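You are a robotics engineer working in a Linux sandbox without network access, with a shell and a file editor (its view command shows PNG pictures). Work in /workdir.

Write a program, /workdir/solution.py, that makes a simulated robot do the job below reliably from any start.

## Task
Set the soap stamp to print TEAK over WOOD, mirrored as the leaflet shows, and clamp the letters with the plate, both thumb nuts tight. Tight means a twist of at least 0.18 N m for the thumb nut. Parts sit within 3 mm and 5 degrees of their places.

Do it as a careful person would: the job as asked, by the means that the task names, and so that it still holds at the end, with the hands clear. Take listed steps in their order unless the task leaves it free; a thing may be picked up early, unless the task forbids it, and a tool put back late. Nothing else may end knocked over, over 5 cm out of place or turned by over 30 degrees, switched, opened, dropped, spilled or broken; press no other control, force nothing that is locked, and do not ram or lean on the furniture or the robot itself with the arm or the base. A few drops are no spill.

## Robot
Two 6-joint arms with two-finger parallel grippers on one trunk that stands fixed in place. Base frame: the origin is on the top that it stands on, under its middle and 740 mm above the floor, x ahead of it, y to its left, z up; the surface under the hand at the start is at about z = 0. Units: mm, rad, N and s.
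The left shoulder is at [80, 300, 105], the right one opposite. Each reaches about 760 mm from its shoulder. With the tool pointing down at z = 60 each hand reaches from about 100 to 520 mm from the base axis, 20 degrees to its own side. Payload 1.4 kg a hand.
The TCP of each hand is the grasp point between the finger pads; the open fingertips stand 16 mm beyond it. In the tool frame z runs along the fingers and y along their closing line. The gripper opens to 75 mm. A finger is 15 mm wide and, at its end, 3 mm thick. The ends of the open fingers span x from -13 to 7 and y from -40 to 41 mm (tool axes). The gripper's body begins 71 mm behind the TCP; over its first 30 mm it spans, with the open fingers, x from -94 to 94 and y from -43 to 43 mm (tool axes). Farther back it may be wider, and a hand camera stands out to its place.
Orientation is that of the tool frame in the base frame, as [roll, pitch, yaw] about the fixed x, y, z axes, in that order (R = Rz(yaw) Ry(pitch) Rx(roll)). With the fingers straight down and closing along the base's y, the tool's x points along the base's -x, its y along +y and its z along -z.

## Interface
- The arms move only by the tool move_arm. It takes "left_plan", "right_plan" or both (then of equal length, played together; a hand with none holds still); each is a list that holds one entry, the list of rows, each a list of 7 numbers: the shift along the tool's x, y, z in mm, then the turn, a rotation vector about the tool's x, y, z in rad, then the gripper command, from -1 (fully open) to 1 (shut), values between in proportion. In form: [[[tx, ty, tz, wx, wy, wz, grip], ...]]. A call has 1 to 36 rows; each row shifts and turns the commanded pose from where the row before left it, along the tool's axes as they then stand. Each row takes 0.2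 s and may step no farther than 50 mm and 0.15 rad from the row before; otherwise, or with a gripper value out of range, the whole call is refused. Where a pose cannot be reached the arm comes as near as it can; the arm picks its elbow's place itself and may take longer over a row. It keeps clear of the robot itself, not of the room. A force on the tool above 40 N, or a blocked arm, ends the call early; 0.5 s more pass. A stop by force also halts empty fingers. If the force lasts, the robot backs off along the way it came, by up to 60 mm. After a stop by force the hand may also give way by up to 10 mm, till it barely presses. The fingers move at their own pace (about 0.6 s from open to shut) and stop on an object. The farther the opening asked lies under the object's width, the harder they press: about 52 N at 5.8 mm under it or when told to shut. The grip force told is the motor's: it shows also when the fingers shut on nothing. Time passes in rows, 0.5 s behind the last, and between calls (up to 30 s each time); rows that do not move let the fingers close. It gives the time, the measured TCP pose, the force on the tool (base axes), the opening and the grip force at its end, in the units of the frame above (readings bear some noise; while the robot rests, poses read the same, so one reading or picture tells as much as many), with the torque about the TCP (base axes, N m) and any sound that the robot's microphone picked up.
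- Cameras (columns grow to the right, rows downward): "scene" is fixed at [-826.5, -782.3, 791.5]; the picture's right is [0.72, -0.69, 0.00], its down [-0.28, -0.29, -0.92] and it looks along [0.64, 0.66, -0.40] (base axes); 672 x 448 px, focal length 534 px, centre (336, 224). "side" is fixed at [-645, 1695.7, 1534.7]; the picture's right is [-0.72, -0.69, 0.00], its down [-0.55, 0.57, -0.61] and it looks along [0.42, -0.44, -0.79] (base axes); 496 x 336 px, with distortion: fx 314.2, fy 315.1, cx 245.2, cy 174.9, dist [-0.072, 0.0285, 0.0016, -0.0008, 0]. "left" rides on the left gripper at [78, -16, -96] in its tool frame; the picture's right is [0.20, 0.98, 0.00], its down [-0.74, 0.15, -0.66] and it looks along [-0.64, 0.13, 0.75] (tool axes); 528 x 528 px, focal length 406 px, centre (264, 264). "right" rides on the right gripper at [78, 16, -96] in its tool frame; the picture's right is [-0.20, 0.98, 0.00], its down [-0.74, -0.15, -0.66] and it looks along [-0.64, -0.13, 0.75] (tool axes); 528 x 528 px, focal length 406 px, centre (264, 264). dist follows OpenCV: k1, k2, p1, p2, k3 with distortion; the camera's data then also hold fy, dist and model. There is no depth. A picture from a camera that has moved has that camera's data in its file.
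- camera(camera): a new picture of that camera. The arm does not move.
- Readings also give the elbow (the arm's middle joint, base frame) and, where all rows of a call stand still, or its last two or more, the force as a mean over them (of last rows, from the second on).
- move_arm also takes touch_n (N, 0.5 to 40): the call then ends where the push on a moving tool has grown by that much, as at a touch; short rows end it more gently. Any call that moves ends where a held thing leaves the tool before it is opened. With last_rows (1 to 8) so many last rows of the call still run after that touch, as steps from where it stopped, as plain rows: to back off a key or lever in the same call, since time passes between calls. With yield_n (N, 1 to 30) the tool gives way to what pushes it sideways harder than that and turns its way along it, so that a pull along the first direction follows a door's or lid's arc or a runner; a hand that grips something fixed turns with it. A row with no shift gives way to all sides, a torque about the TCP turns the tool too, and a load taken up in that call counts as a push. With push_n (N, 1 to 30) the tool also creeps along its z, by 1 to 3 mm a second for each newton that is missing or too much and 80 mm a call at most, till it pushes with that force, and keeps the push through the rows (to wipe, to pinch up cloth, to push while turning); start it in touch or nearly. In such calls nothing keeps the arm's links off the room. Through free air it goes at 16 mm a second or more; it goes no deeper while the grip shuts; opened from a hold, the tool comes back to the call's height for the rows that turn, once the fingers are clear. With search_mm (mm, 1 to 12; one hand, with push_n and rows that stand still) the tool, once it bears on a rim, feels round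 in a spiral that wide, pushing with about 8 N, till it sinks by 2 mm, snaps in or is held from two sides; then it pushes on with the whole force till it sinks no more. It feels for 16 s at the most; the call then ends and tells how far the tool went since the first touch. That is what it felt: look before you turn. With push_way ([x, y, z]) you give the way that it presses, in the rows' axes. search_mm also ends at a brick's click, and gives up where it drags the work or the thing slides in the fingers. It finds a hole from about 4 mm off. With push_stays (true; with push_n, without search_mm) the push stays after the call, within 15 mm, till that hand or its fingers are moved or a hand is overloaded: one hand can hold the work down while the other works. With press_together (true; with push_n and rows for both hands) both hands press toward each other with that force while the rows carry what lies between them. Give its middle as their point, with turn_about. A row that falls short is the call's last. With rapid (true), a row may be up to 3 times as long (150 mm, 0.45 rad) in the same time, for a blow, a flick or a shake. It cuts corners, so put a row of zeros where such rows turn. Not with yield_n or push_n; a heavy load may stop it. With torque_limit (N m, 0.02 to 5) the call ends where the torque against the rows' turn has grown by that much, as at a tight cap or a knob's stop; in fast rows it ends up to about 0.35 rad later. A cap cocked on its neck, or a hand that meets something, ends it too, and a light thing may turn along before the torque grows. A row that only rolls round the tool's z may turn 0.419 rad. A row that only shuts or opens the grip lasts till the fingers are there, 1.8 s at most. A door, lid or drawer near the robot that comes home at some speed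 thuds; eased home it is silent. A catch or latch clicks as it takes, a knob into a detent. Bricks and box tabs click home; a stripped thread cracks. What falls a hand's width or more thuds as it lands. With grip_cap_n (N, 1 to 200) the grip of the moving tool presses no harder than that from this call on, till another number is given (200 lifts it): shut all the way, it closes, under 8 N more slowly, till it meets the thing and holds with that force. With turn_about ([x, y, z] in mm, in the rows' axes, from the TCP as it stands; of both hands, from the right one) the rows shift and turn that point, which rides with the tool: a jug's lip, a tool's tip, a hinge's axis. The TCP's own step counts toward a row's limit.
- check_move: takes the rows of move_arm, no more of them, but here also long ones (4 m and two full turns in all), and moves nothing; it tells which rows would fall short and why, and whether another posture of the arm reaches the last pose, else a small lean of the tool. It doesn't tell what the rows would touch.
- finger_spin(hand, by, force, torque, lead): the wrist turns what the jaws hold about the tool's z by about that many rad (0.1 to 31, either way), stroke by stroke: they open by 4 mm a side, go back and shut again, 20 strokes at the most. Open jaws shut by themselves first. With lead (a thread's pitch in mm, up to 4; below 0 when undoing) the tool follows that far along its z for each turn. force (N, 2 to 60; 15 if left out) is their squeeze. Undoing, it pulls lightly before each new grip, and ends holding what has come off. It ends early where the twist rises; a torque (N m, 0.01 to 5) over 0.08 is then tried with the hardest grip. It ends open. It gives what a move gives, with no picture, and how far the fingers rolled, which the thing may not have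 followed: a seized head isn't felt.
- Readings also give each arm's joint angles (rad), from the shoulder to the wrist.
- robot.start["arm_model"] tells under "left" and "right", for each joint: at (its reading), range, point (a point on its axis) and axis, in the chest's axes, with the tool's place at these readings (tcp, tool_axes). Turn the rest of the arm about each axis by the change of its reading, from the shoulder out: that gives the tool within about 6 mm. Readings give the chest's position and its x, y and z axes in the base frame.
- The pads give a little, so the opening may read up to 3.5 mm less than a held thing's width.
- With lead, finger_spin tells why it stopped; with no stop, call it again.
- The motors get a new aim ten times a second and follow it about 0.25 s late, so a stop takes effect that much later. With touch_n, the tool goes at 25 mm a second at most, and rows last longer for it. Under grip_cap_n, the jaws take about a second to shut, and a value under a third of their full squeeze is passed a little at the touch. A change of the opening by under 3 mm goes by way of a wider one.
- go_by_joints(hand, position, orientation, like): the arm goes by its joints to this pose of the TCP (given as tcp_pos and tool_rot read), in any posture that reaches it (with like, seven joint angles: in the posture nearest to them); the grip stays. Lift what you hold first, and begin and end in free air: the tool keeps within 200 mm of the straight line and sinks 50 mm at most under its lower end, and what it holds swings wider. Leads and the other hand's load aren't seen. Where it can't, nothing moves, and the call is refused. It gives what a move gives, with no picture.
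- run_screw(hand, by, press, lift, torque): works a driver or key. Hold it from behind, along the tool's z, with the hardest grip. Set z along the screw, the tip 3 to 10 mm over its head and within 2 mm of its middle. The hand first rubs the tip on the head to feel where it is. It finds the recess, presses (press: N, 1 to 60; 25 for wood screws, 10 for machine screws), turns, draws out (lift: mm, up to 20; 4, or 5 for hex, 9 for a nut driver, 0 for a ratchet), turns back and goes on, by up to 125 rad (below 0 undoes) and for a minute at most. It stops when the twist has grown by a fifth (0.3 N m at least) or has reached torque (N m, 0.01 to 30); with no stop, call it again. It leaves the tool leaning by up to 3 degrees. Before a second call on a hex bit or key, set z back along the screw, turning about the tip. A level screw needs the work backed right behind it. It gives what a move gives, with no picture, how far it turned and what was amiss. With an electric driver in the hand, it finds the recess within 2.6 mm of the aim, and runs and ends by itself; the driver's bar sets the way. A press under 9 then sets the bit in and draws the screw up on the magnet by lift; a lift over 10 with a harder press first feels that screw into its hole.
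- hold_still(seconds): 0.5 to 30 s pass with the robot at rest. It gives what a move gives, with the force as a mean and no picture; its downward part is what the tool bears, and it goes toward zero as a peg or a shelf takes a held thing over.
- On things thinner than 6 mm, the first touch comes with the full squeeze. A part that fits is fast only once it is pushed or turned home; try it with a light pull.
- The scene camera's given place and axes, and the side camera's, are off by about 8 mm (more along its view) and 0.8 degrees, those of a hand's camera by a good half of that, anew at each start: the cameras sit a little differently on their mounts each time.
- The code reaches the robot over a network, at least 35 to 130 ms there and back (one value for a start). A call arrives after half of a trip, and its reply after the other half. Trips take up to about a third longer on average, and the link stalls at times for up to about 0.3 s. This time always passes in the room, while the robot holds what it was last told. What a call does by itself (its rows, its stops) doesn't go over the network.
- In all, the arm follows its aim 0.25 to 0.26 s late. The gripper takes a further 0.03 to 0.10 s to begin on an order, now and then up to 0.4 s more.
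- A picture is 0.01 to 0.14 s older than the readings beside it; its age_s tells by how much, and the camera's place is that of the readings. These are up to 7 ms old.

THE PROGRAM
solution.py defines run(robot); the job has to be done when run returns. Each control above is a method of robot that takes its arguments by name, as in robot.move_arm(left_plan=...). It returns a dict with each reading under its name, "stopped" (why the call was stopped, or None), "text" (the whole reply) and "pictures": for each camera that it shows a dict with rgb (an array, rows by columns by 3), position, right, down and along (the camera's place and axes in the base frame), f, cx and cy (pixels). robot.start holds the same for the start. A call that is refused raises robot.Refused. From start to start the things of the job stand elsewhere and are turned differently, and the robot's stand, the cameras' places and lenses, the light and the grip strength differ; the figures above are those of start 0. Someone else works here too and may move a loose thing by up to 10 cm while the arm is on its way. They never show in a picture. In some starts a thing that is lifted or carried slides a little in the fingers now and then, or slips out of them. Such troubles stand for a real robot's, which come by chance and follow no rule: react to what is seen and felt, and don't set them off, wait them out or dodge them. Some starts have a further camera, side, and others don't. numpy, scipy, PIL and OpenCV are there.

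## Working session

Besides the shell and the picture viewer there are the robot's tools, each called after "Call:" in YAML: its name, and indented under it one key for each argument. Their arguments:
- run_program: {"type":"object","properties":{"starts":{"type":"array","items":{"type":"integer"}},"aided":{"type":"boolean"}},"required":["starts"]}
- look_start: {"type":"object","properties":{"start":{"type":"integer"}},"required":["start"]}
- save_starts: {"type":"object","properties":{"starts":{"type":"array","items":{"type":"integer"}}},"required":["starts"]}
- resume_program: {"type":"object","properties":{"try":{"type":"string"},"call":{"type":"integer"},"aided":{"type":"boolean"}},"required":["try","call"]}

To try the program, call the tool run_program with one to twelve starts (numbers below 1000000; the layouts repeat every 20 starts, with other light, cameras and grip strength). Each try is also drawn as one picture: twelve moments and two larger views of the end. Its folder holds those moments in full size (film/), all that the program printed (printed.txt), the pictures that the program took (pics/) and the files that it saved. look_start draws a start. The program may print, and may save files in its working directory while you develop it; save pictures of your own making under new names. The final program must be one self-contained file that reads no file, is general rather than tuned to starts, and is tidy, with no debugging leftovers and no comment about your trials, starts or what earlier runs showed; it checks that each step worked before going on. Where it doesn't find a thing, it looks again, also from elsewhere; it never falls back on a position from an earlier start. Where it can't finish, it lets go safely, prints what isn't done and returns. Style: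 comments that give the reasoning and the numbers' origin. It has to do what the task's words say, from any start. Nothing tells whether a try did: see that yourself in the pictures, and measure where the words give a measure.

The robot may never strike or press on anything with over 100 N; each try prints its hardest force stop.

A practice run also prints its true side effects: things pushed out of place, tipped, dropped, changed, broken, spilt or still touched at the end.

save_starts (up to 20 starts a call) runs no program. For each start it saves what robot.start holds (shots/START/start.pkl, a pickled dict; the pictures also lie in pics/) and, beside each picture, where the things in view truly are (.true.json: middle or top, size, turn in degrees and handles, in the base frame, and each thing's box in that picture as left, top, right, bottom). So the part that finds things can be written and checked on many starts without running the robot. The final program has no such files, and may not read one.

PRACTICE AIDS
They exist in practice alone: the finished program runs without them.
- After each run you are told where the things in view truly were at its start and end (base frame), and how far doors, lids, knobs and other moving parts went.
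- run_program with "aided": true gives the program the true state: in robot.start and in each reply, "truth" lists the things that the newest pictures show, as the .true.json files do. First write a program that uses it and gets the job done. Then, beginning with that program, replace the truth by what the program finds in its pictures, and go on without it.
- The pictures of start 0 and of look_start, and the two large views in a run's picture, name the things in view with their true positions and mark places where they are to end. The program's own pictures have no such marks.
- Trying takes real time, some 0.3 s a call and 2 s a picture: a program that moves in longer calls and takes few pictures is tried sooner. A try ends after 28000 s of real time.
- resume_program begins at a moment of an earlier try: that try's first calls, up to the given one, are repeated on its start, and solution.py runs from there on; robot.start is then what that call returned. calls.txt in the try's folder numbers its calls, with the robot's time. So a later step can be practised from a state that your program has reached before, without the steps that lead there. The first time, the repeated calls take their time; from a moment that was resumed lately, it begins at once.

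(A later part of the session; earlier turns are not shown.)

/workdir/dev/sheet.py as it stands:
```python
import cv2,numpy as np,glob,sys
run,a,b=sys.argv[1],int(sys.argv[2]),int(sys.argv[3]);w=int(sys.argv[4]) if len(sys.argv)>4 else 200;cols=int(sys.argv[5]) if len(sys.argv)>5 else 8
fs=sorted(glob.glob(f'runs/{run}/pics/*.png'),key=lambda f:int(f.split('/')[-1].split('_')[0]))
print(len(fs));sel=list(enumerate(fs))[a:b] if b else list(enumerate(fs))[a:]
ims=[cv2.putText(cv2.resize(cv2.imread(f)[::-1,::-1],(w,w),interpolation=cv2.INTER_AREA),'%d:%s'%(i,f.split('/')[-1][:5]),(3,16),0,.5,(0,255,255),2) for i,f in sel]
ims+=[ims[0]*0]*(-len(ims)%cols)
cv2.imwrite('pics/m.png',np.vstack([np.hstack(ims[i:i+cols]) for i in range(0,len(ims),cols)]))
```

View /workdir/pics/ends.png

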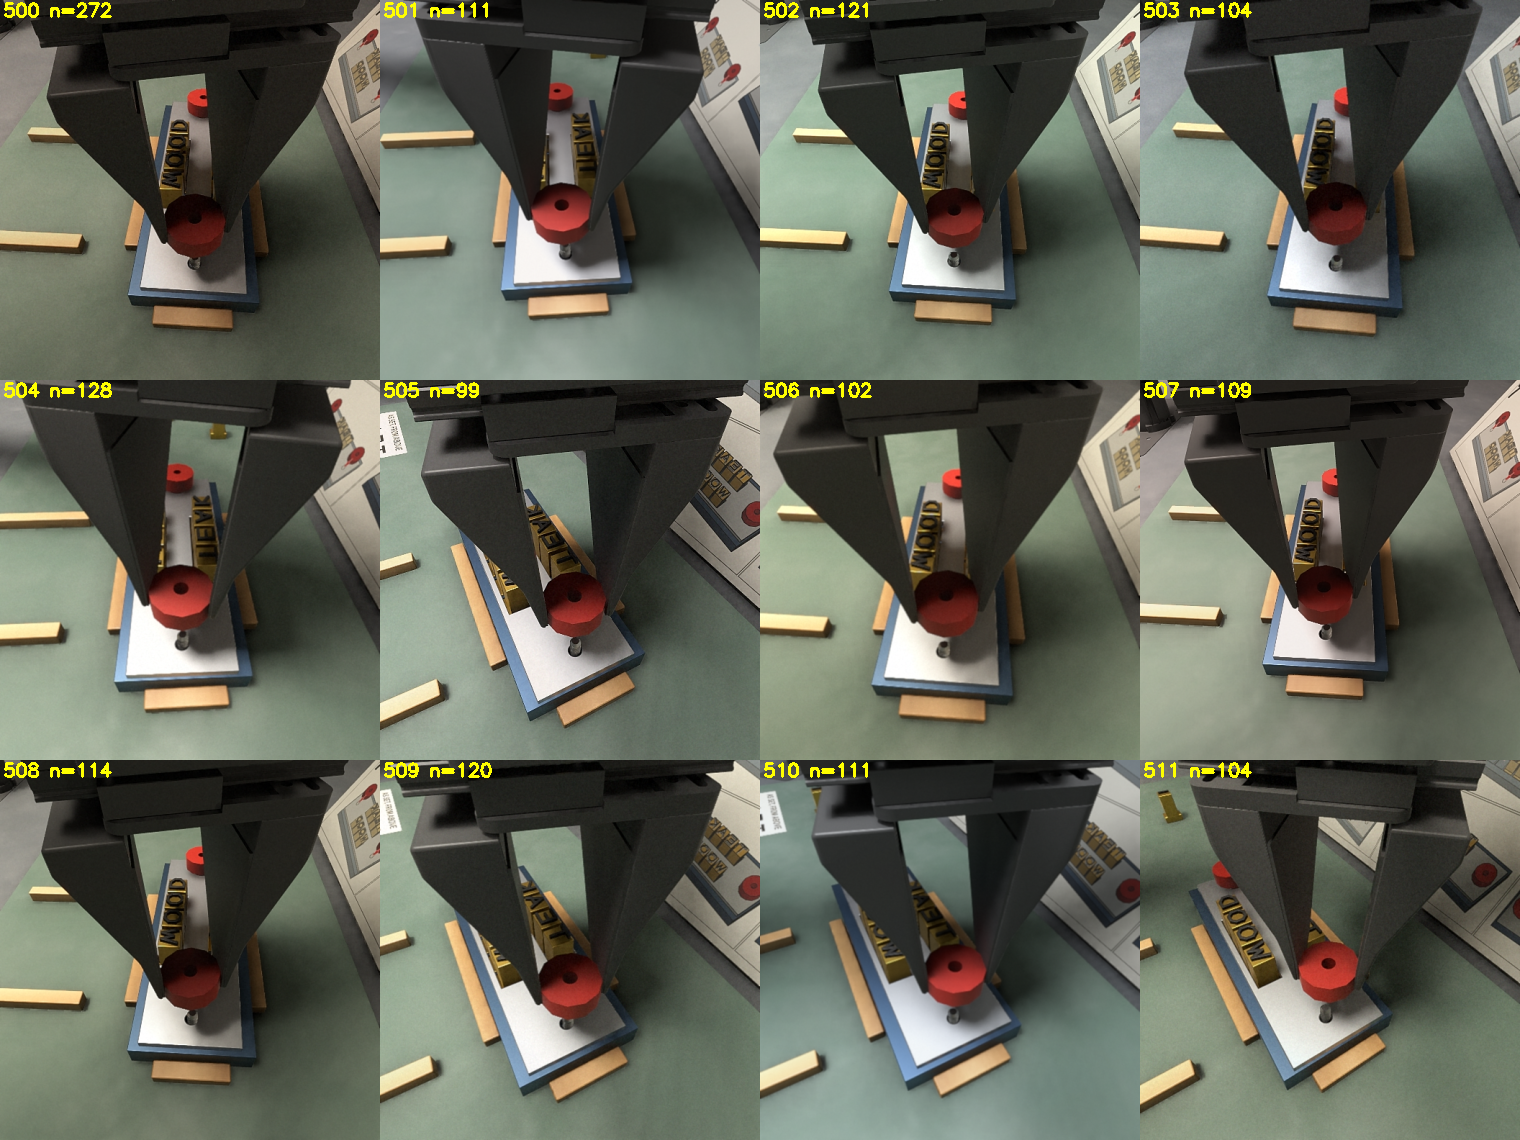

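View /workdir/pics/m502.png

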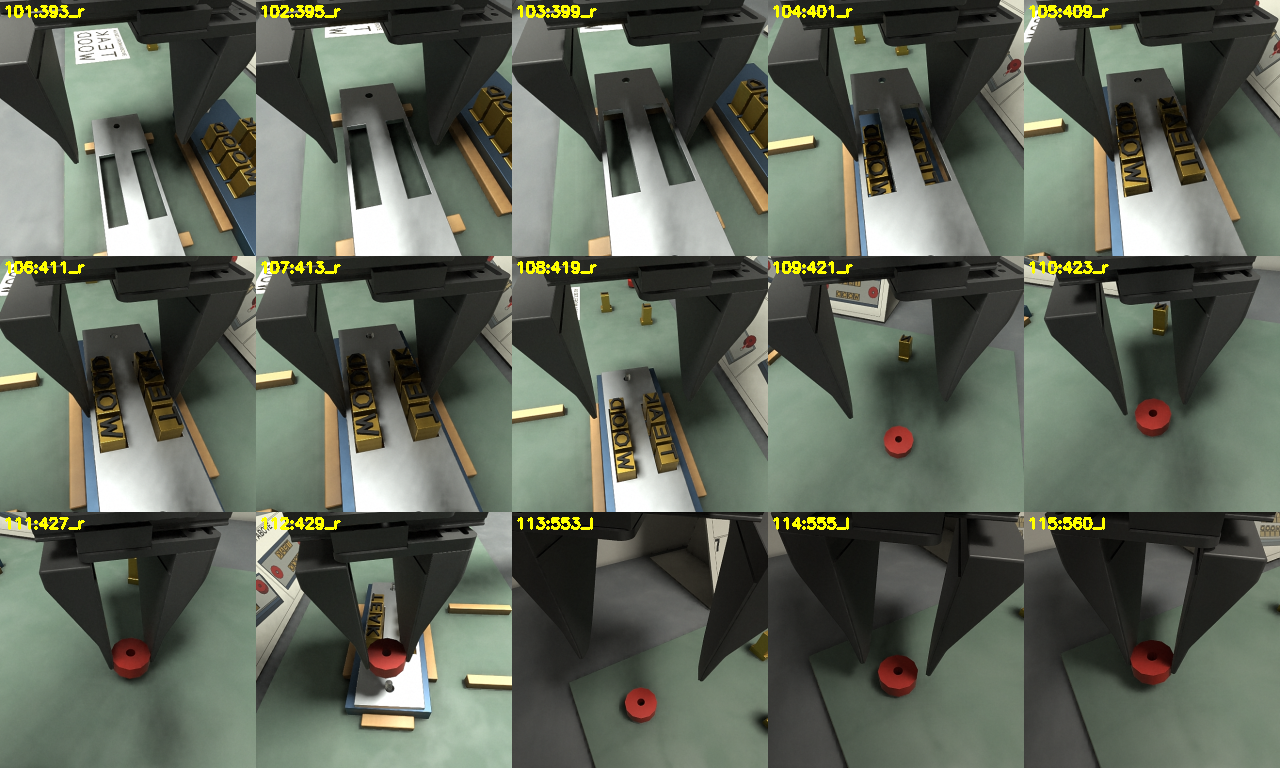

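View /workdir/pics/m508.png

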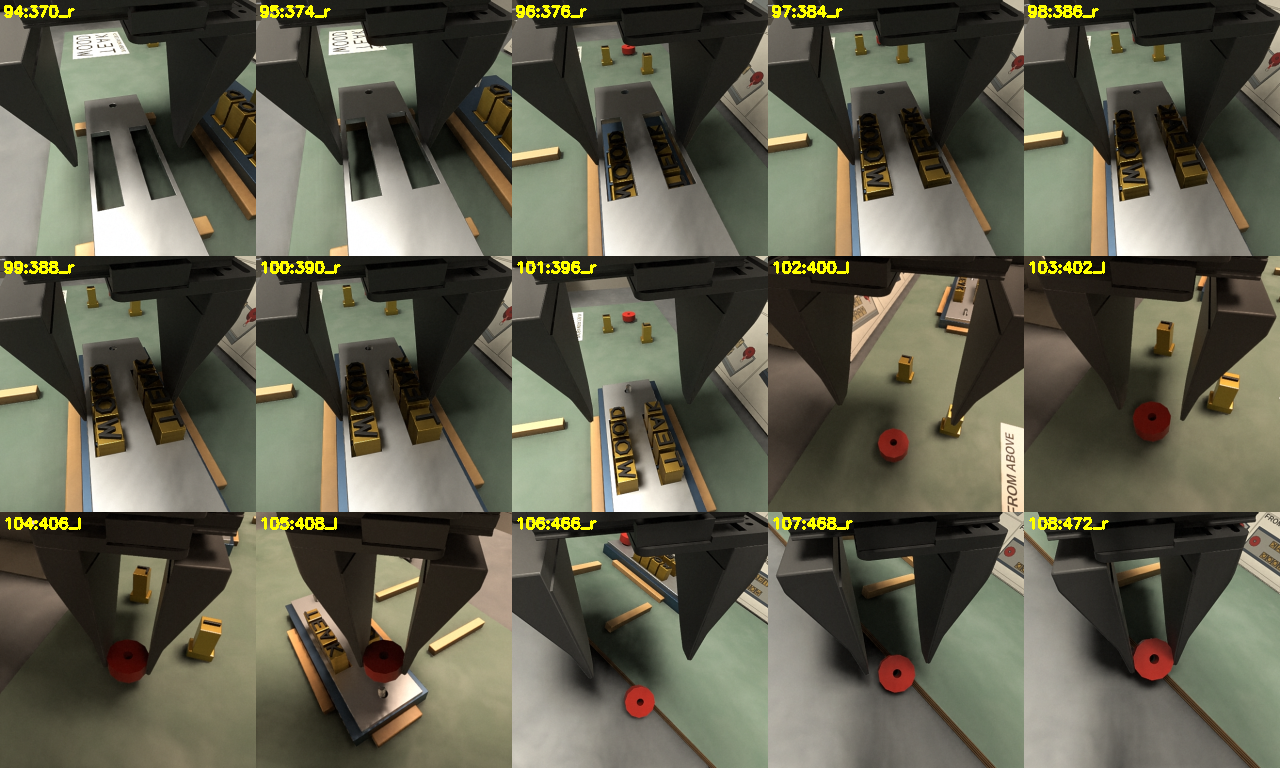

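View /workdir/pics/m503.png

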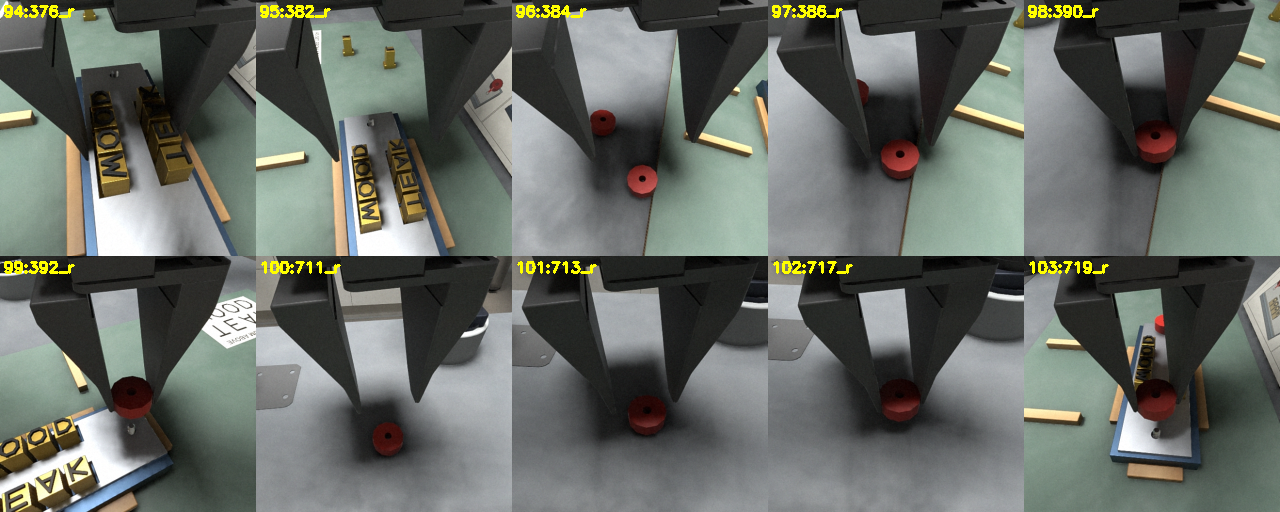

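View /workdir/runs/037_start503/film.png

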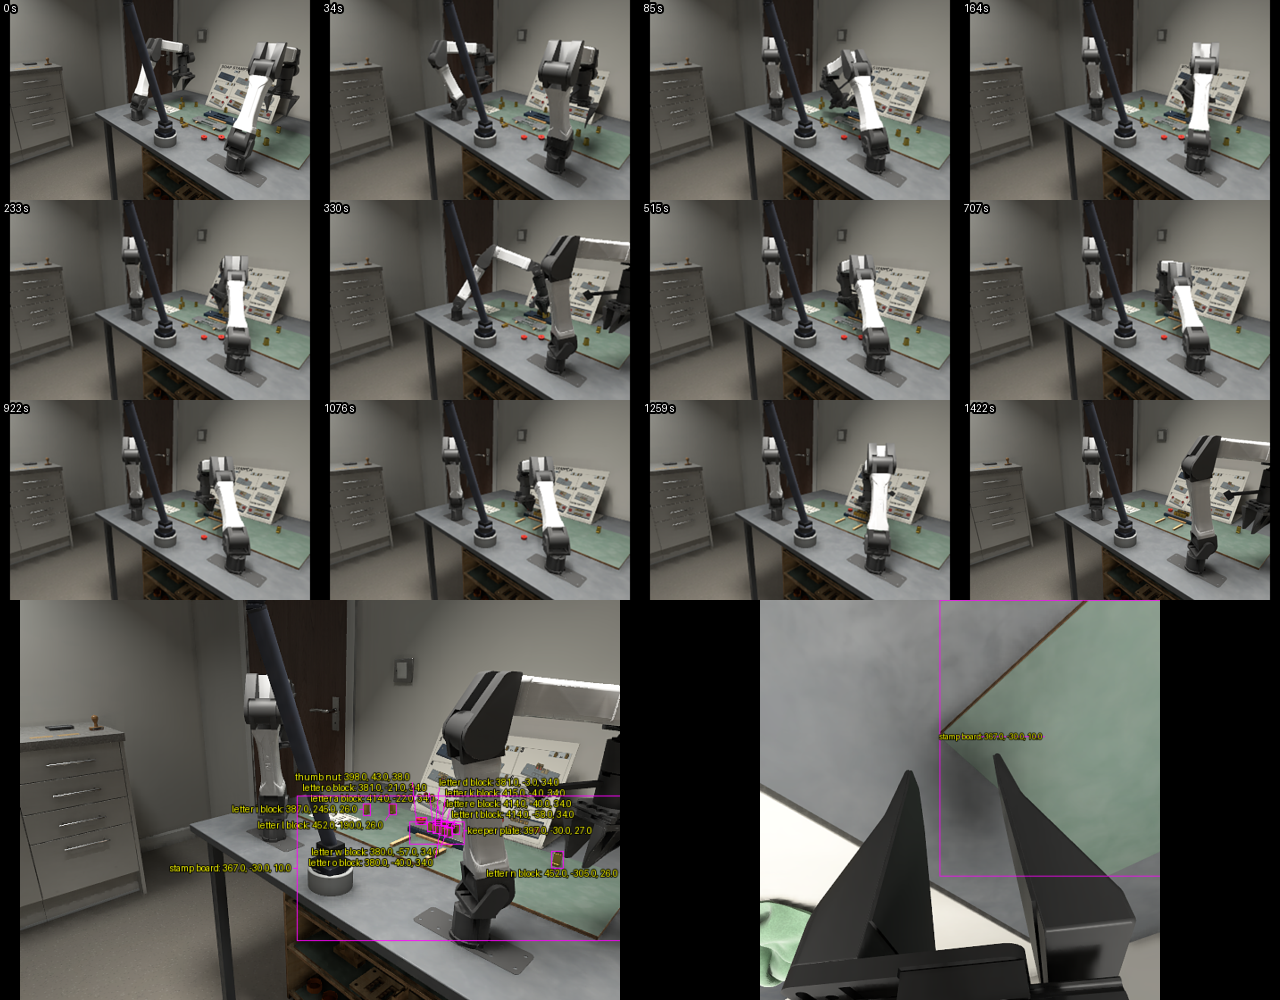

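```bash
cd /workdir; python3 dev/sheet.py 037_start500 30 250 96 16; tail -5 runs/037_start503/calls.txt; grep -n camera runs/037_start503/calls.txt | tail -2
```

```text
272
708 1413.5 s move_arm
709 1415.1 s move_arm
710 1416.1 s move_arm
711 1417.5 s move_arm
712 1421.9 s move_arm
663:663 1229.5 s camera
665:665 1235.1 s camera
```

View /workdir/pics/m.png

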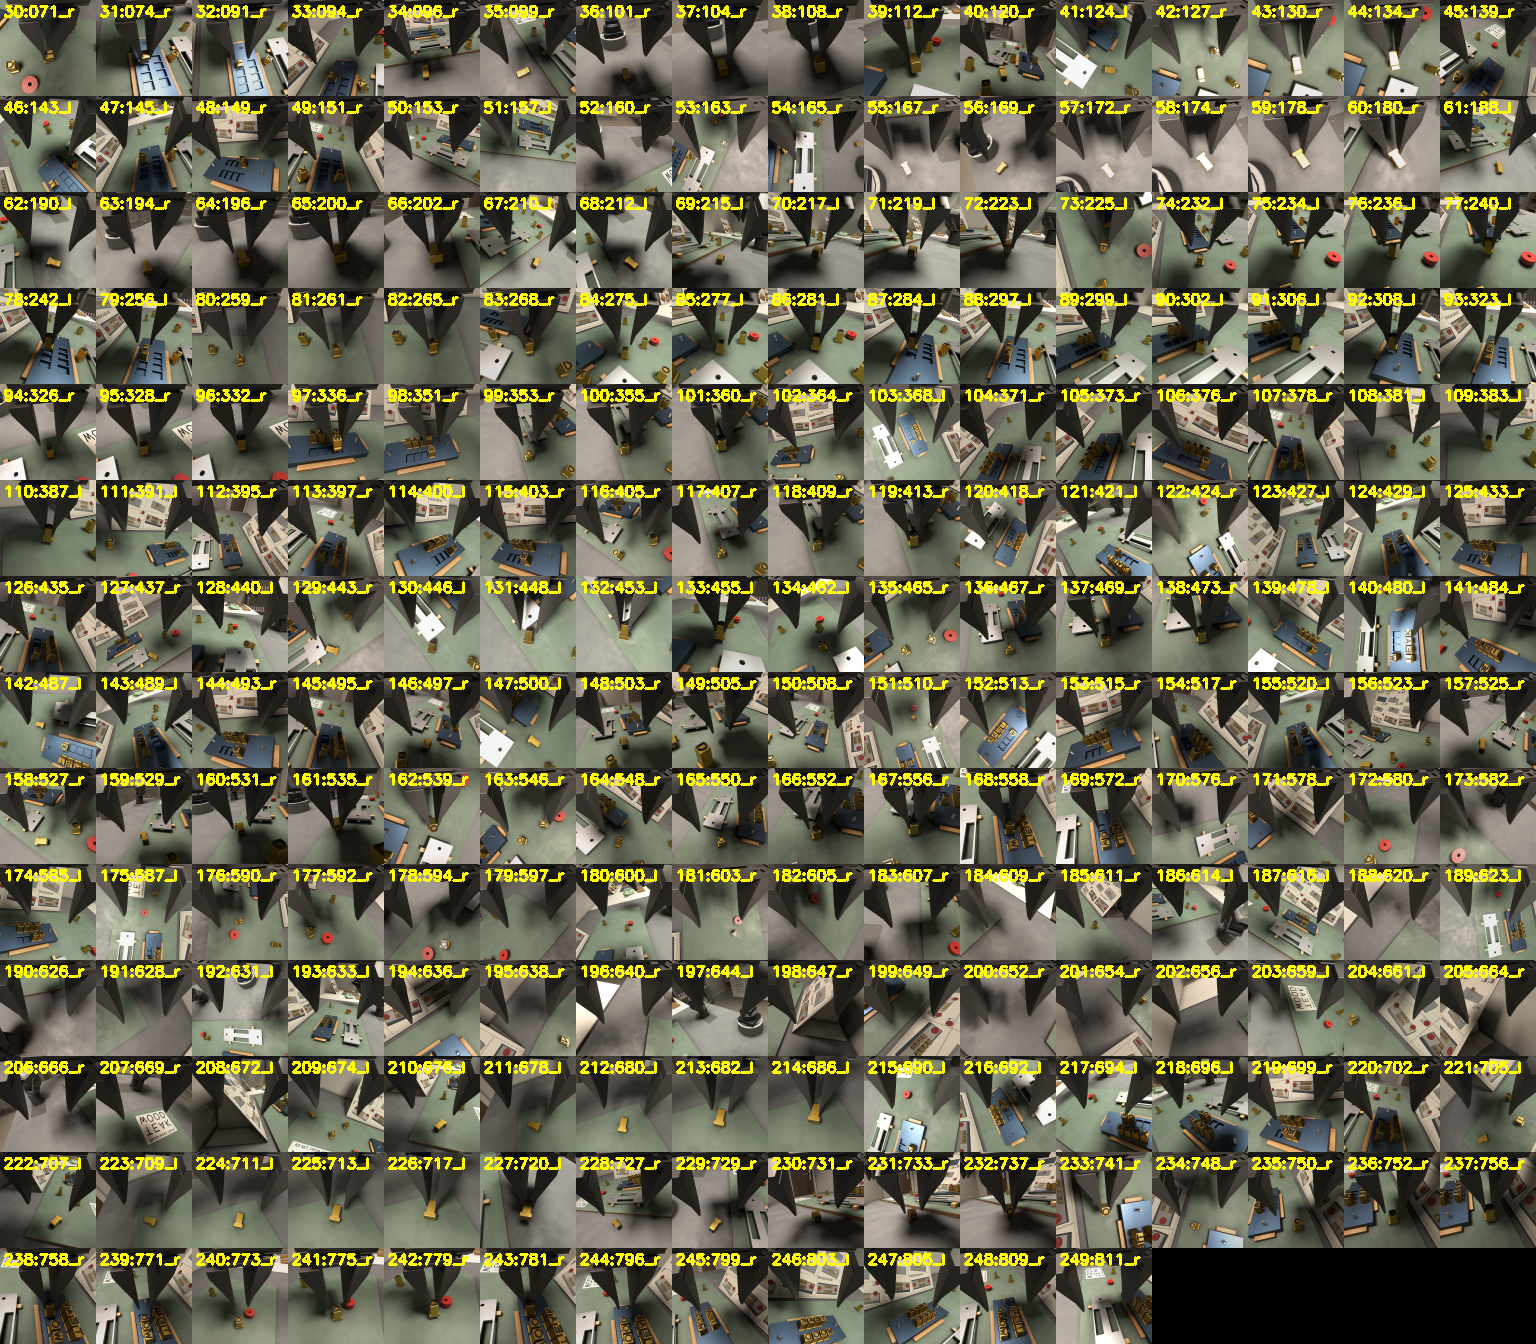

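Call:
run_program:
  starts: [512,513,514,515,516,517,518,519]

```text
start 512: the program ran to its end; ended at 1014 s after 462 calls; force stops 0; side effects: none; picture: runs/038_start512/film.png
truly, at the start (base frame, mm): letter t block middle [434.0, -159.0, 26.0], turned -168.0 degrees; letter e block middle [150.0, 152.0, 17.0], turned 122.0 degrees; letter a block middle [298.0, -141.0, 26.0], turned 121.0 degrees; letter k block middle [235.0, 360.0, 26.0], turned 27.0 degrees; letter w block middle [427.0, 125.0, 26.0], turned -71.0 degrees; letter o block middle [260.0, -74.0, 26.0], turned 103.0 degrees; letter o block middle [457.0, 34.0, 26.0], turned 150.0 degrees; letter d block middle [447.0, 164.0, 26.0], turned 9.0 degrees; keeper plate middle [232.0, 120.0, 22.0], turned -90.0 degrees; thumb nut middle [280.0, 353.0, 17.0], turned 33.0 degrees; thumb nut middle [208.0, -85.0, 17.0], turned 81.0 degrees; letter l block middle [402.0, 340.0, 26.0], turned -90.0 degrees; letter i block middle [337.0, 395.0, 26.0], turned 90.0 degrees; letter n block middle [402.0, -155.0, 26.0], turned -90.0 degrees; type holder middle [347.0, 120.0, 24.0], turned -90.0 degrees; stamp board middle [317.0, 120.0, 10.0], turned -90.0 degrees
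truly, at the end (base frame, mm): letter t block middle [364.0, 92.0, 34.0], turned -91.0 degrees; letter e block middle [364.0, 110.0, 34.0], turned -91.0 degrees; letter a block middle [364.0, 128.0, 34.0], turned -91.0 degrees; letter k block middle [364.0, 146.0, 34.0], turned -91.0 degrees; letter w block middle [330.0, 93.0, 34.0], turned -91.0 degrees; letter o block middle [330.0, 111.0, 34.0], turned 89.0 degrees; letter o block middle [330.0, 129.0, 34.0], turned 89.0 degrees; letter d block middle [331.0, 147.0, 34.0], turned -91.0 degrees; keeper plate middle [346.0, 119.0, 27.0], turned -91.0 degrees; thumb nut middle [346.0, 46.0, 38.0], turned 28.0 degrees; thumb nut middle [348.0, 194.0, 38.0], turned 145.0 degrees; letter i block middle [337.0, 395.0, 26.0], turned 90.0 degrees; letter l block middle [402.0, 340.0, 26.0], turned -90.0 degrees; slat middle [97.0, -665.0, 9.0], turned -92.0 degrees; stamp board middle [317.0, 120.0, 10.0], turned -90.0 degrees; type holder middle [347.0, 120.0, 24.0], turned -91.0 degrees

start 513: the program ran to its end; ended at 1063 s after 465 calls; force stops 0; side effects: none; picture: runs/038_start513/film.png
truly, at the start (base frame, mm): letter t block middle [204.0, -167.0, 17.0], turned -160.0 degrees; letter e block middle [408.0, 123.0, 26.0], turned -174.0 degrees; letter a block middle [336.0, -291.0, 26.0], turned -141.0 degrees; letter k block middle [465.0, 311.0, 26.0], turned 9.0 degrees; letter w block middle [391.0, 289.0, 26.0], turned 38.0 degrees; letter o block middle [383.0, -269.0, 26.0], turned -105.0 degrees; letter o block middle [220.0, 9.0, 26.0], turned 168.0 degrees; letter d block middle [422.0, -177.0, 26.0], turned 103.0 degrees; keeper plate middle [282.0, -30.0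, 22.0], turned -90.0 degrees; thumb nut middle [374.0, 186.0, 17.0], turned 140.0 degrees; thumb nut middle [289.0, -274.0, 17.0], turned 140.0 degrees; letter n block middle [452.0, -305.0, 26.0], turned -90.0 degrees; letter i block middle [387.0, 245.0, 26.0], turned 90.0 degrees; letter l block middle [452.0, 190.0, 26.0], turned -90.0 degrees; type holder middle [397.0, -30.0, 24.0], turned -90.0 degrees; stamp board middle [367.0, -30.0, 10.0], turned -90.0 degrees
truly, at the end (base frame, mm): letter t block middle [415.0, -58.0, 34.0], turned -90.0 degrees; letter e block middle [414.0, -40.0, 34.0], turned -90.0 degrees; letter a block middle [415.0, -22.0, 34.0], turned -91.0 degrees; letter k block middle [415.0, -4.0, 34.0], turned -91.0 degrees; letter w block middle [381.0, -58.0, 34.0], turned -90.0 degrees; letter o block middle [381.0, -40.0, 34.0], turned 89.0 degrees; letter o block middle [381.0, -22.0, 34.0], turned 89.0 degrees; letter d block middle [381.0, -4.0, 34.0], turned -90.0 degrees; keeper plate middle [398.0, -30.0, 27.0], turned -91.0 degrees; thumb nut middle [398.0, 43.0, 38.0], turned 56.0 degrees; thumb nut middle [397.0, -105.0, 38.0], turned -122.0 degrees; letter i block middle [387.0, 245.0, 26.0], turned 90.0 degrees; stamp board middle [367.0, -30.0, 10.0], turned -90.0 degrees; slat middle [147.0, -815.0, 9.0], turned -92.0 degrees; type holder middle [397.0, -31.0, 24.0], turned -90.0 degrees

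start 514: the program ran to its end; ended at 1308 s after 546 calls; force stops 0; side effects: none; picture: runs/038_start514/film.png
truly, at the start (base frame, mm): letter t block middle [139.0, -132.0, 17.0], turned 24.0 degrees; letter e block middle [442.0, -218.0, 26.0], turned 33.0 degrees; letter a block middle [482.0, -238.0, 26.0], turned -142.0 degrees; letter k block middle [471.0, 197.0, 26.0], turned -155.0 degrees; letter w block middle [362.0, 228.0, 26.0], turned 101.0 degrees; letter o block middle [180.0, -161.0, 9.0], turned 63.0 degrees; letter o block middle [516.0, 175.0, 26.0], turned 12.0 degrees; letter d block middle [319.0, -211.0, 26.0], turned 54.0 degrees; keeper plate middle [282.0, -80.0, 22.0], turned -90.0 degrees; thumb nut middle [335.0, 137.0, 17.0], turned 171.0 degrees; thumb nut middle [480.0, -397.0, 17.0], turned -26.0 degrees; letter n block middle [452.0, -355.0, 26.0], turned -90.0 degrees; letter i block middle [387.0, 195.0, 26.0], turned 90.0 degrees; letter l block middle [452.0, 140.0, 26.0], turned -90.0 degrees; type holder middle [397.0, -80.0, 24.0], turned -90.0 degrees; stamp board middle [367.0, -80.0, 10.0], turned -90.0 degrees
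truly, at the end (base frame, mm): letter t block middle [414.0, -107.0, 34.0], turned -90.0 degrees; letter e block middle [414.0, -89.0, 34.0], turned -90.0 degrees; letter a block middle [414.0, -71.0, 34.0], turned -89.0 degrees; letter k block middle [414.0, -53.0, 34.0], turned -90.0 degrees; letter w block middle [380.0, -107.0, 34.0], turned -89.0 degrees; letter o block middle [91.0, -184.0, 9.0], turned 57.0 degrees; letter o block middle [380.0, -89.0, 34.0], turned -90.0 degrees; letter d block middle [319.0, -211.0, 26.0], turned 54.0 degrees; keeper plate middle [277.0, -76.0, 22.0], turned -90.0 degrees; thumb nut middle [335.0, 137.0, 17.0], turned 171.0 degrees; thumb nut middle [480.0, -397.0, 17.0], turned -26.0 degrees; letter n block middle [452.0, -355.0, 26.0], turned -90.0 degrees; letter i block middle [387.0, 195.0, 26.0], turned 90.0 degrees; letter l block middle [452.0, 140.0, 26.0], turned -90.0 degrees; stamp board middle [367.0, -80.0, 10.0], turned -90.0 degrees; type holder middle [397.0, -80.0, 24.0], turned -90.0 degrees
Not done: letter O, letter D, plate, thumb nut, thumb nut. The first of these failed, as the arm does not get there.

start 515: the program ran to its end; ended at 1529 s after 662 calls; force stops 1, the hardest at 40 N; side effects: none; picture: runs/038_start515/film.png
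truly, at the start (base frame, mm): letter t block middle [491.0, -86.0, 26.0], turned -127.0 degrees; letter e block middle [359.0, 282.0, 26.0], turned -137.0 degrees; letter a block middle [289.0, -221.0, 26.0], turned 119.0 degrees; letter k block middle [529.0, 307.0, 17.0], turned -24.0 degrees; letter w block middle [459.0, 65.0, 26.0], turned 103.0 degrees; letter o block middle [502.0, -325.0, 26.0], turned -110.0 degrees; letter o block middle [274.0, 171.0, 26.0], turned -118.0 degrees; letter d block middle [378.0, -350.0, 26.0], turned 62.0 degrees; keeper plate middle [282.0, -30.0, 22.0], turned -90.0 degrees; thumb nut middle [491.0, 218.0, 17.0], turned 6.0 degrees; thumb nut middle [209.0, -18.0, 12.0], turned 24.0 degrees; letter i block middle [387.0, 245.0, 26.0], turned 90.0 degrees; letter n block middle [452.0, -305.0, 26.0], turned -90.0 degrees; letter l block middle [452.0, 190.0, 26.0], turned -90.0 degrees; type holder middle [397.0, -30.0, 24.0], turned -90.0 degrees; stamp board middle [367.0, -30.0, 10.0], turned -90.0 degrees
truly, at the end (base frame, mm): letter t block middle [414.0, -57.0, 34.0], turned -90.0 degrees; letter a block middle [414.0, -21.0, 34.0], turned -91.0 degrees; letter k block middle [414.0, -3.0, 34.0], turned -91.0 degrees; letter w block middle [380.0, -56.0, 34.0], turned -91.0 degrees; letter o block middle [380.0, -21.0, 34.0], turned -91.0 degrees; letter o block middle [380.0, -38.0, 34.0], turned 89.0 degrees; letter d block middle [381.0, -3.0, 34.0], turned -91.0 degrees; keeper plate middle [397.0, -29.0, 27.0], turned -91.0 degrees; thumb nut middle [396.0, -104.0, 38.0], turned -2.0 degrees; thumb nut middle [398.0, 44.0, 38.0], turned 115.0 degrees; letter i block middle [387.0, 245.0, 26.0],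 turned 90.0 degrees; letter n block middle [452.0, -305.0, 26.0], turned -90.0 degrees; letter l block middle [452.0, 190.0, 26.0], turned -90.0 degrees; stamp board middle [367.0, -30.0, 10.0], turned -90.0 degrees; type holder middle [397.0, -30.0, 24.0], turned -91.0 degrees

start 516: the program ran to its end; ended at 1188 s after 562 calls; force stops 0; side effects: none; picture: runs/038_start516/film.png
truly, at the start (base frame, mm): letter t block middle [373.0, -291.0, 26.0], turned 61.0 degrees; letter e block middle [386.0, 150.0, 26.0], turned -131.0 degrees; letter a block middle [493.0, -167.0, 26.0], turned 92.0 degrees; letter k block middle [479.0, -20.0, 26.0], turned -58.0 degrees; letter w block middle [192.0, 62.0, 8.0], turned -24.0 degrees; letter o block middle [314.0, -217.0, 26.0], turned -112.0 degrees; letter o block middle [382.0, 237.0, 26.0], turned -128.0 degrees; letter d block middle [492.0, -380.0, 26.0], turned 158.0 degrees; keeper plate middle [282.0, -80.0, 22.0], turned -90.0 degrees; thumb nut middle [333.0, 178.0, 17.0], turned 177.0 degrees; thumb nut middle [239.0, -266.0, 17.0], turned 46.0 degrees; letter n block middle [452.0, -355.0, 26.0], turned -90.0 degrees; letter i block middle [387.0, 195.0, 26.0], turned 90.0 degrees; letter l block middle [452.0, 140.0, 26.0], turned -90.0 degrees; type holder middle [397.0, -80.0, 24.0], turned -90.0 degrees; stamp board middle [367.0, -80.0, 10.0], turned -90.0 degrees
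truly, at the end (base frame, mm): letter t block middle [413.0, -107.0, 34.0], turned -91.0 degrees; letter e block middle [413.0, -89.0, 34.0], turned -91.0 degrees; letter a block middle [414.0, -71.0, 34.0], turned -91.0 degrees; letter k block middle [414.0, -53.0, 34.0], turned -90.0 degrees; letter w block middle [380.0, -106.0, 34.0], turned -91.0 degrees; letter o block middle [380.0, -71.0, 34.0], turned -91.0 degrees; letter o block middle [380.0, -89.0, 34.0], turned 89.0 degrees; letter d block middle [380.0, -52.0, 34.0], turned -91.0 degrees; keeper plate middle [397.0, -79.0, 27.0], turned -91.0 degrees; thumb nut middle [398.0, -6.0, 38.0], turned -62.0 degrees; thumb nut middle [396.0, -154.0, 38.0], turned 26.0 degrees; letter n block middle [452.0, -355.0, 26.0], turned -90.0 degrees; letter i block middle [387.0, 195.0, 26.0], turned 90.0 degrees; stamp board middle [367.0, -80.0, 10.0], turned -90.0 degrees; letter l block middle [452.0, 140.0, 26.0], turned -90.0 degrees; type holder middle [397.0, -80.0, 24.0], turned -91.0 degrees

start 517: the program ran to its end; ended at 1156 s after 559 calls; force stops 0; side effects: none; picture: runs/038_start517/film.png
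truly, at the start (base frame, mm): letter t block middle [421.0, -96.0, 26.0], turned 150.0 degrees; letter e block middle [307.0, 315.0, 26.0], turned -156.0 degrees; letter a block middle [224.0, -23.0, 26.0], turned -172.0 degrees; letter k block middle [236.0, 202.0, 26.0], turned -48.0 degrees; letter w block middle [376.0, 289.0, 26.0], turned 57.0 degrees; letter o block middle [342.0, -191.0, 26.0], turned 177.0 degrees; letter o block middle [470.0, 367.0, 26.0], turned 68.0 degrees; letter d block middle [429.0, -253.0, 26.0], turned 1.0 degrees; keeper plate middle [282.0, 70.0, 22.0], turned -90.0 degrees; thumb nut middle [359.0, 245.0, 17.0], turned -139.0 degrees; thumb nut middle [291.0, -201.0, 17.0], turned -115.0 degrees; letter i block middle [387.0, 345.0, 26.0], turned 90.0 degrees; letter l block middle [452.0, 290.0, 26.0], turned -90.0 degrees; letter n block middle [452.0, -205.0, 26.0], turned -90.0 degrees; type holder middle [397.0, 70.0, 24.0], turned -90.0 degrees; stamp board middle [367.0, 70.0, 10.0], turned -90.0 degrees
truly, at the end (base frame, mm): letter t block middle [413.0, 43.0, 34.0], turned -91.0 degrees; letter e block middle [413.0, 61.0, 34.0], turned -91.0 degrees; letter a block middle [414.0, 79.0, 34.0], turned -91.0 degrees; letter k block middle [414.0, 97.0, 34.0], turned -91.0 degrees; letter w block middle [380.0, 44.0, 34.0], turned -91.0 degrees; letter o block middle [380.0, 62.0, 34.0], turned -91.0 degrees; letter o block middle [380.0, 79.0, 34.0], turned -91.0 degrees; letter d block middle [380.0, 97.0, 34.0], turned -91.0 degrees; keeper plate middle [397.0, 71.0, 27.0], turned -91.0 degrees; thumb nut middle [398.0, 144.0, 38.0], turned 25.0 degrees; thumb nut middle [396.0, -4.0, 38.0], turned -92.0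 degrees; letter i block middle [387.0, 345.0, 26.0], turned 90.0 degrees; letter l block middle [452.0, 290.0, 26.0], turned -90.0 degrees; slat middle [147.0, -715.0, 9.0], turned -92.0 degrees; letter n block middle [452.0, -205.0, 26.0], turned -90.0 degrees; stamp board middle [367.0, 70.0, 10.0], turned -90.0 degrees

start 518: the program ran to its end; ended at 1633 s after 692 calls; force stops 0; side effects: none; picture: runs/038_start518/film.png
truly, at the start (base frame, mm): letter t block middle [195.0, -145.0, 8.0], turned 162.0 degrees; letter e block middle [510.0, 340.0, 26.0], turned -101.0 degrees; letter a block middle [461.0, -96.0, 26.0], turned -65.0 degrees; letter k block middle [242.0, 257.0, 26.0], turned 84.0 degrees; letter w block middle [490.0, 247.0, 26.0], turned -60.0 degrees; letter o block middle [322.0, -192.0, 26.0], turned -101.0 degrees; letter o block middle [186.0, 27.0, 17.0], turned 43.0 degrees; letter d block middle [531.0, -183.0, 17.0], turned 163.0 degrees; keeper plate middle [282.0, 70.0, 22.0], turned -90.0 degrees; thumb nut middle [221.0, -72.0, 17.0], turned 52.0 degrees; thumb nut middle [357.0, -248.0, 17.0], turned -175.0 degrees; letter i block middle [387.0, 345.0, 26.0], turned 90.0 degrees; letter l block middle [452.0, 290.0, 26.0], turned -90.0 degrees; letter n block middle [452.0, -205.0, 26.0], turned -90.0 degrees; type holder middle [397.0, 70.0, 24.0], turned -90.0 degrees; stamp board middle [367.0, 70.0, 10.0], turned -90.0 degrees
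truly, at the end (base frame, mm): letter t block middle [414.0, 43.0, 34.0], turned -91.0 degrees; letter e block middle [414.0, 61.0, 34.0], turned -91.0 degrees; letter a block middle [414.0, 79.0, 34.0], turned -91.0 degrees; letter k block middle [414.0, 97.0, 34.0], turned -91.0 degrees; letter w block middle [380.0, 43.0, 34.0], turned -91.0 degrees; letter o block middle [380.0, 62.0, 34.0], turned -92.0 degrees; letter o block middle [380.0, 80.0, 34.0], turned 88.0 degrees; letter d block middle [380.0, 98.0, 34.0], turned -92.0 degrees; keeper plate middle [397.0, 70.0, 27.0], turned -91.0 degrees; thumb nut middle [398.0, 144.0, 38.0], turned 41.0 degrees; thumb nut middle [396.0, -4.0, 38.0], turned -150.0 degrees; letter i block middle [387.0, 345.0, 26.0], turned 90.0 degrees; letter l block middle [452.0, 290.0, 26.0], turned -90.0 degrees; slat middle [147.0, -715.0, 9.0], turned -92.0 degrees; letter n block middle [452.0, -205.0, 26.0], turned -90.0 degrees; stamp board middle [367.0, 70.0, 10.0], turned -90.0 degrees

start 519: the program ran to its end; ended at 1135 s after 512 calls; force stops 0; side effects: none; picture: runs/038_start519/film.png
truly, at the start (base frame, mm): letter t block middle [285.0, -196.0, 26.0], turned 153.0 degrees; letter e block middle [410.0, 382.0, 26.0], turned 151.0 degrees; letter a block middle [171.0, 36.0, 17.0], turned -26.0 degrees; letter k block middle [382.0, 171.0, 26.0], turned -168.0 degrees; letter w block middle [549.0, 269.0, 9.0], turned 58.0 degrees; letter o block middle [408.0, -106.0, 26.0], turned 59.0 degrees; letter o block middle [422.0, 180.0, 26.0], turned 75.0 degrees; letter d block middle [232.0, -156.0, 26.0], turned -87.0 degrees; keeper plate middle [282.0, 20.0, 22.0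], turned -90.0 degrees; thumb nut middle [493.0, 208.0, 17.0], turned -67.0 degrees; thumb nut middle [452.0, -147.0, 17.0], turned -34.0 degrees; letter i block middle [387.0, 295.0, 26.0], turned 90.0 degrees; letter n block middle [452.0, -255.0, 26.0], turned -90.0 degrees; letter l block middle [452.0, 240.0, 26.0], turned -90.0 degrees; type holder middle [397.0, 20.0, 24.0], turned -90.0 degrees; stamp board middle [367.0, 20.0, 10.0], turned -90.0 degrees
truly, at the end (base frame, mm): letter t block middle [415.0, -6.0, 34.0], turned -91.0 degrees; letter e block middle [414.0, 11.0, 34.0], turned -90.0 degrees; letter a block middle [415.0, 30.0, 34.0], turned -90.0 degrees; letter k block middle [415.0, 47.0, 34.0], turned -90.0 degrees; letter w block middle [380.0, -6.0, 34.0], turned -89.0 degrees; letter o block middle [381.0, 30.0, 34.0], turned 89.0 degrees; letter o block middle [381.0, 12.0, 34.0], turned -89.0 degrees; letter d block middle [381.0, 48.0, 34.0], turned -91.0 degrees; keeper plate middle [397.0, 20.0, 27.0], turned -90.0 degrees; thumb nut middle [398.0, 95.0, 38.0], turned -94.0 degrees; thumb nut middle [397.0, -53.0, 38.0], turned 146.0 degrees; letter i block middle [387.0, 295.0, 26.0], turned 90.0 degrees; letter n block middle [452.0, -255.0, 26.0], turned -90.0 degrees; letter l block middle [452.0, 240.0, 26.0], turned -90.0 degrees; slat middle [147.0, -765.0, 9.0], turned -92.0 degrees; stamp board middle [367.0, 20.0, 10.0], turned -90.0 degrees
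```

```bash
cd /workdir; md5sum solution.py /tmp/final_037.py; for d in runs/038_*; do echo -n "$d: "; head -2 $d/printed.txt; echo; done; python3 dev/sheet.py 038_start514 -60 0 150 10; cp pics/m.png pics/m514.png; tail -45 runs/038_start514/calls.txt | tr '\n' ';'; python3 dev/sheet.py 038_start515 20 0 110 14; cp pics/m.png pics/m515.png; grep -v "move_arm$\|camera$" runs/038_start515/calls.txt | head
```

```text
fe1f8968a8b1c886083cf61bb97fbbef  solution.py
fe1f8968a8b1c886083cf61bb97fbbef  /tmp/final_037.py
runs/038_start512: 
runs/038_start513: 
runs/038_start514: Not done: letter O, letter D, plate, thumb nut, thumb nut. The first of these failed, as the arm does not get there.

runs/038_start515: 
runs/038_start516: 
runs/038_start517: 
runs/038_start518: 
runs/038_start519: 
179
502 1177.0 s move_arm;503 1177.1 s camera;504 1181.0 s move_arm;505 1181.1 s camera;506 1188.0 s move_arm;507 1194.8 s move_arm;508 1194.9 s camera;509 1196.2 s move_arm;510 1200.0 s move_arm;511 1201.2 s move_arm;512 1201.3 s camera;513 1206.6 s move_arm;514 1211.4 s move_arm;515 1211.5 s camera;516 1215.4 s move_arm;517 1215.5 s camera;518 1222.4 s move_arm;519 1229.2 s move_arm;520 1229.3 s camera;521 1231.1 s move_arm;522 1235.2 s move_arm;523 1236.4 s move_arm;524 1236.5 s camera;525 1241.8 s move_arm;526 1246.7 s move_arm;527 1246.7 s camera;528 1250.7 s move_arm;529 1250.8 s camera;530 1257.6 s move_arm;531 1264.4 s move_arm;532 1264.5 s camera;533 1266.3 s move_arm;534 1270.3 s move_arm;535 1271.3 s move_arm;536 1271.3 s camera;537 1276.7 s move_arm;538 1281.6 s move_arm;539 1281.7 s camera;540 1285.6 s move_arm;541 1285.7 s camera;542 1292.5 s move_arm;543 1299.3 s move_arm;544 1299.4 s camera;545 1301.1 s move_arm;546 1308.0 s move_arm;177
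```

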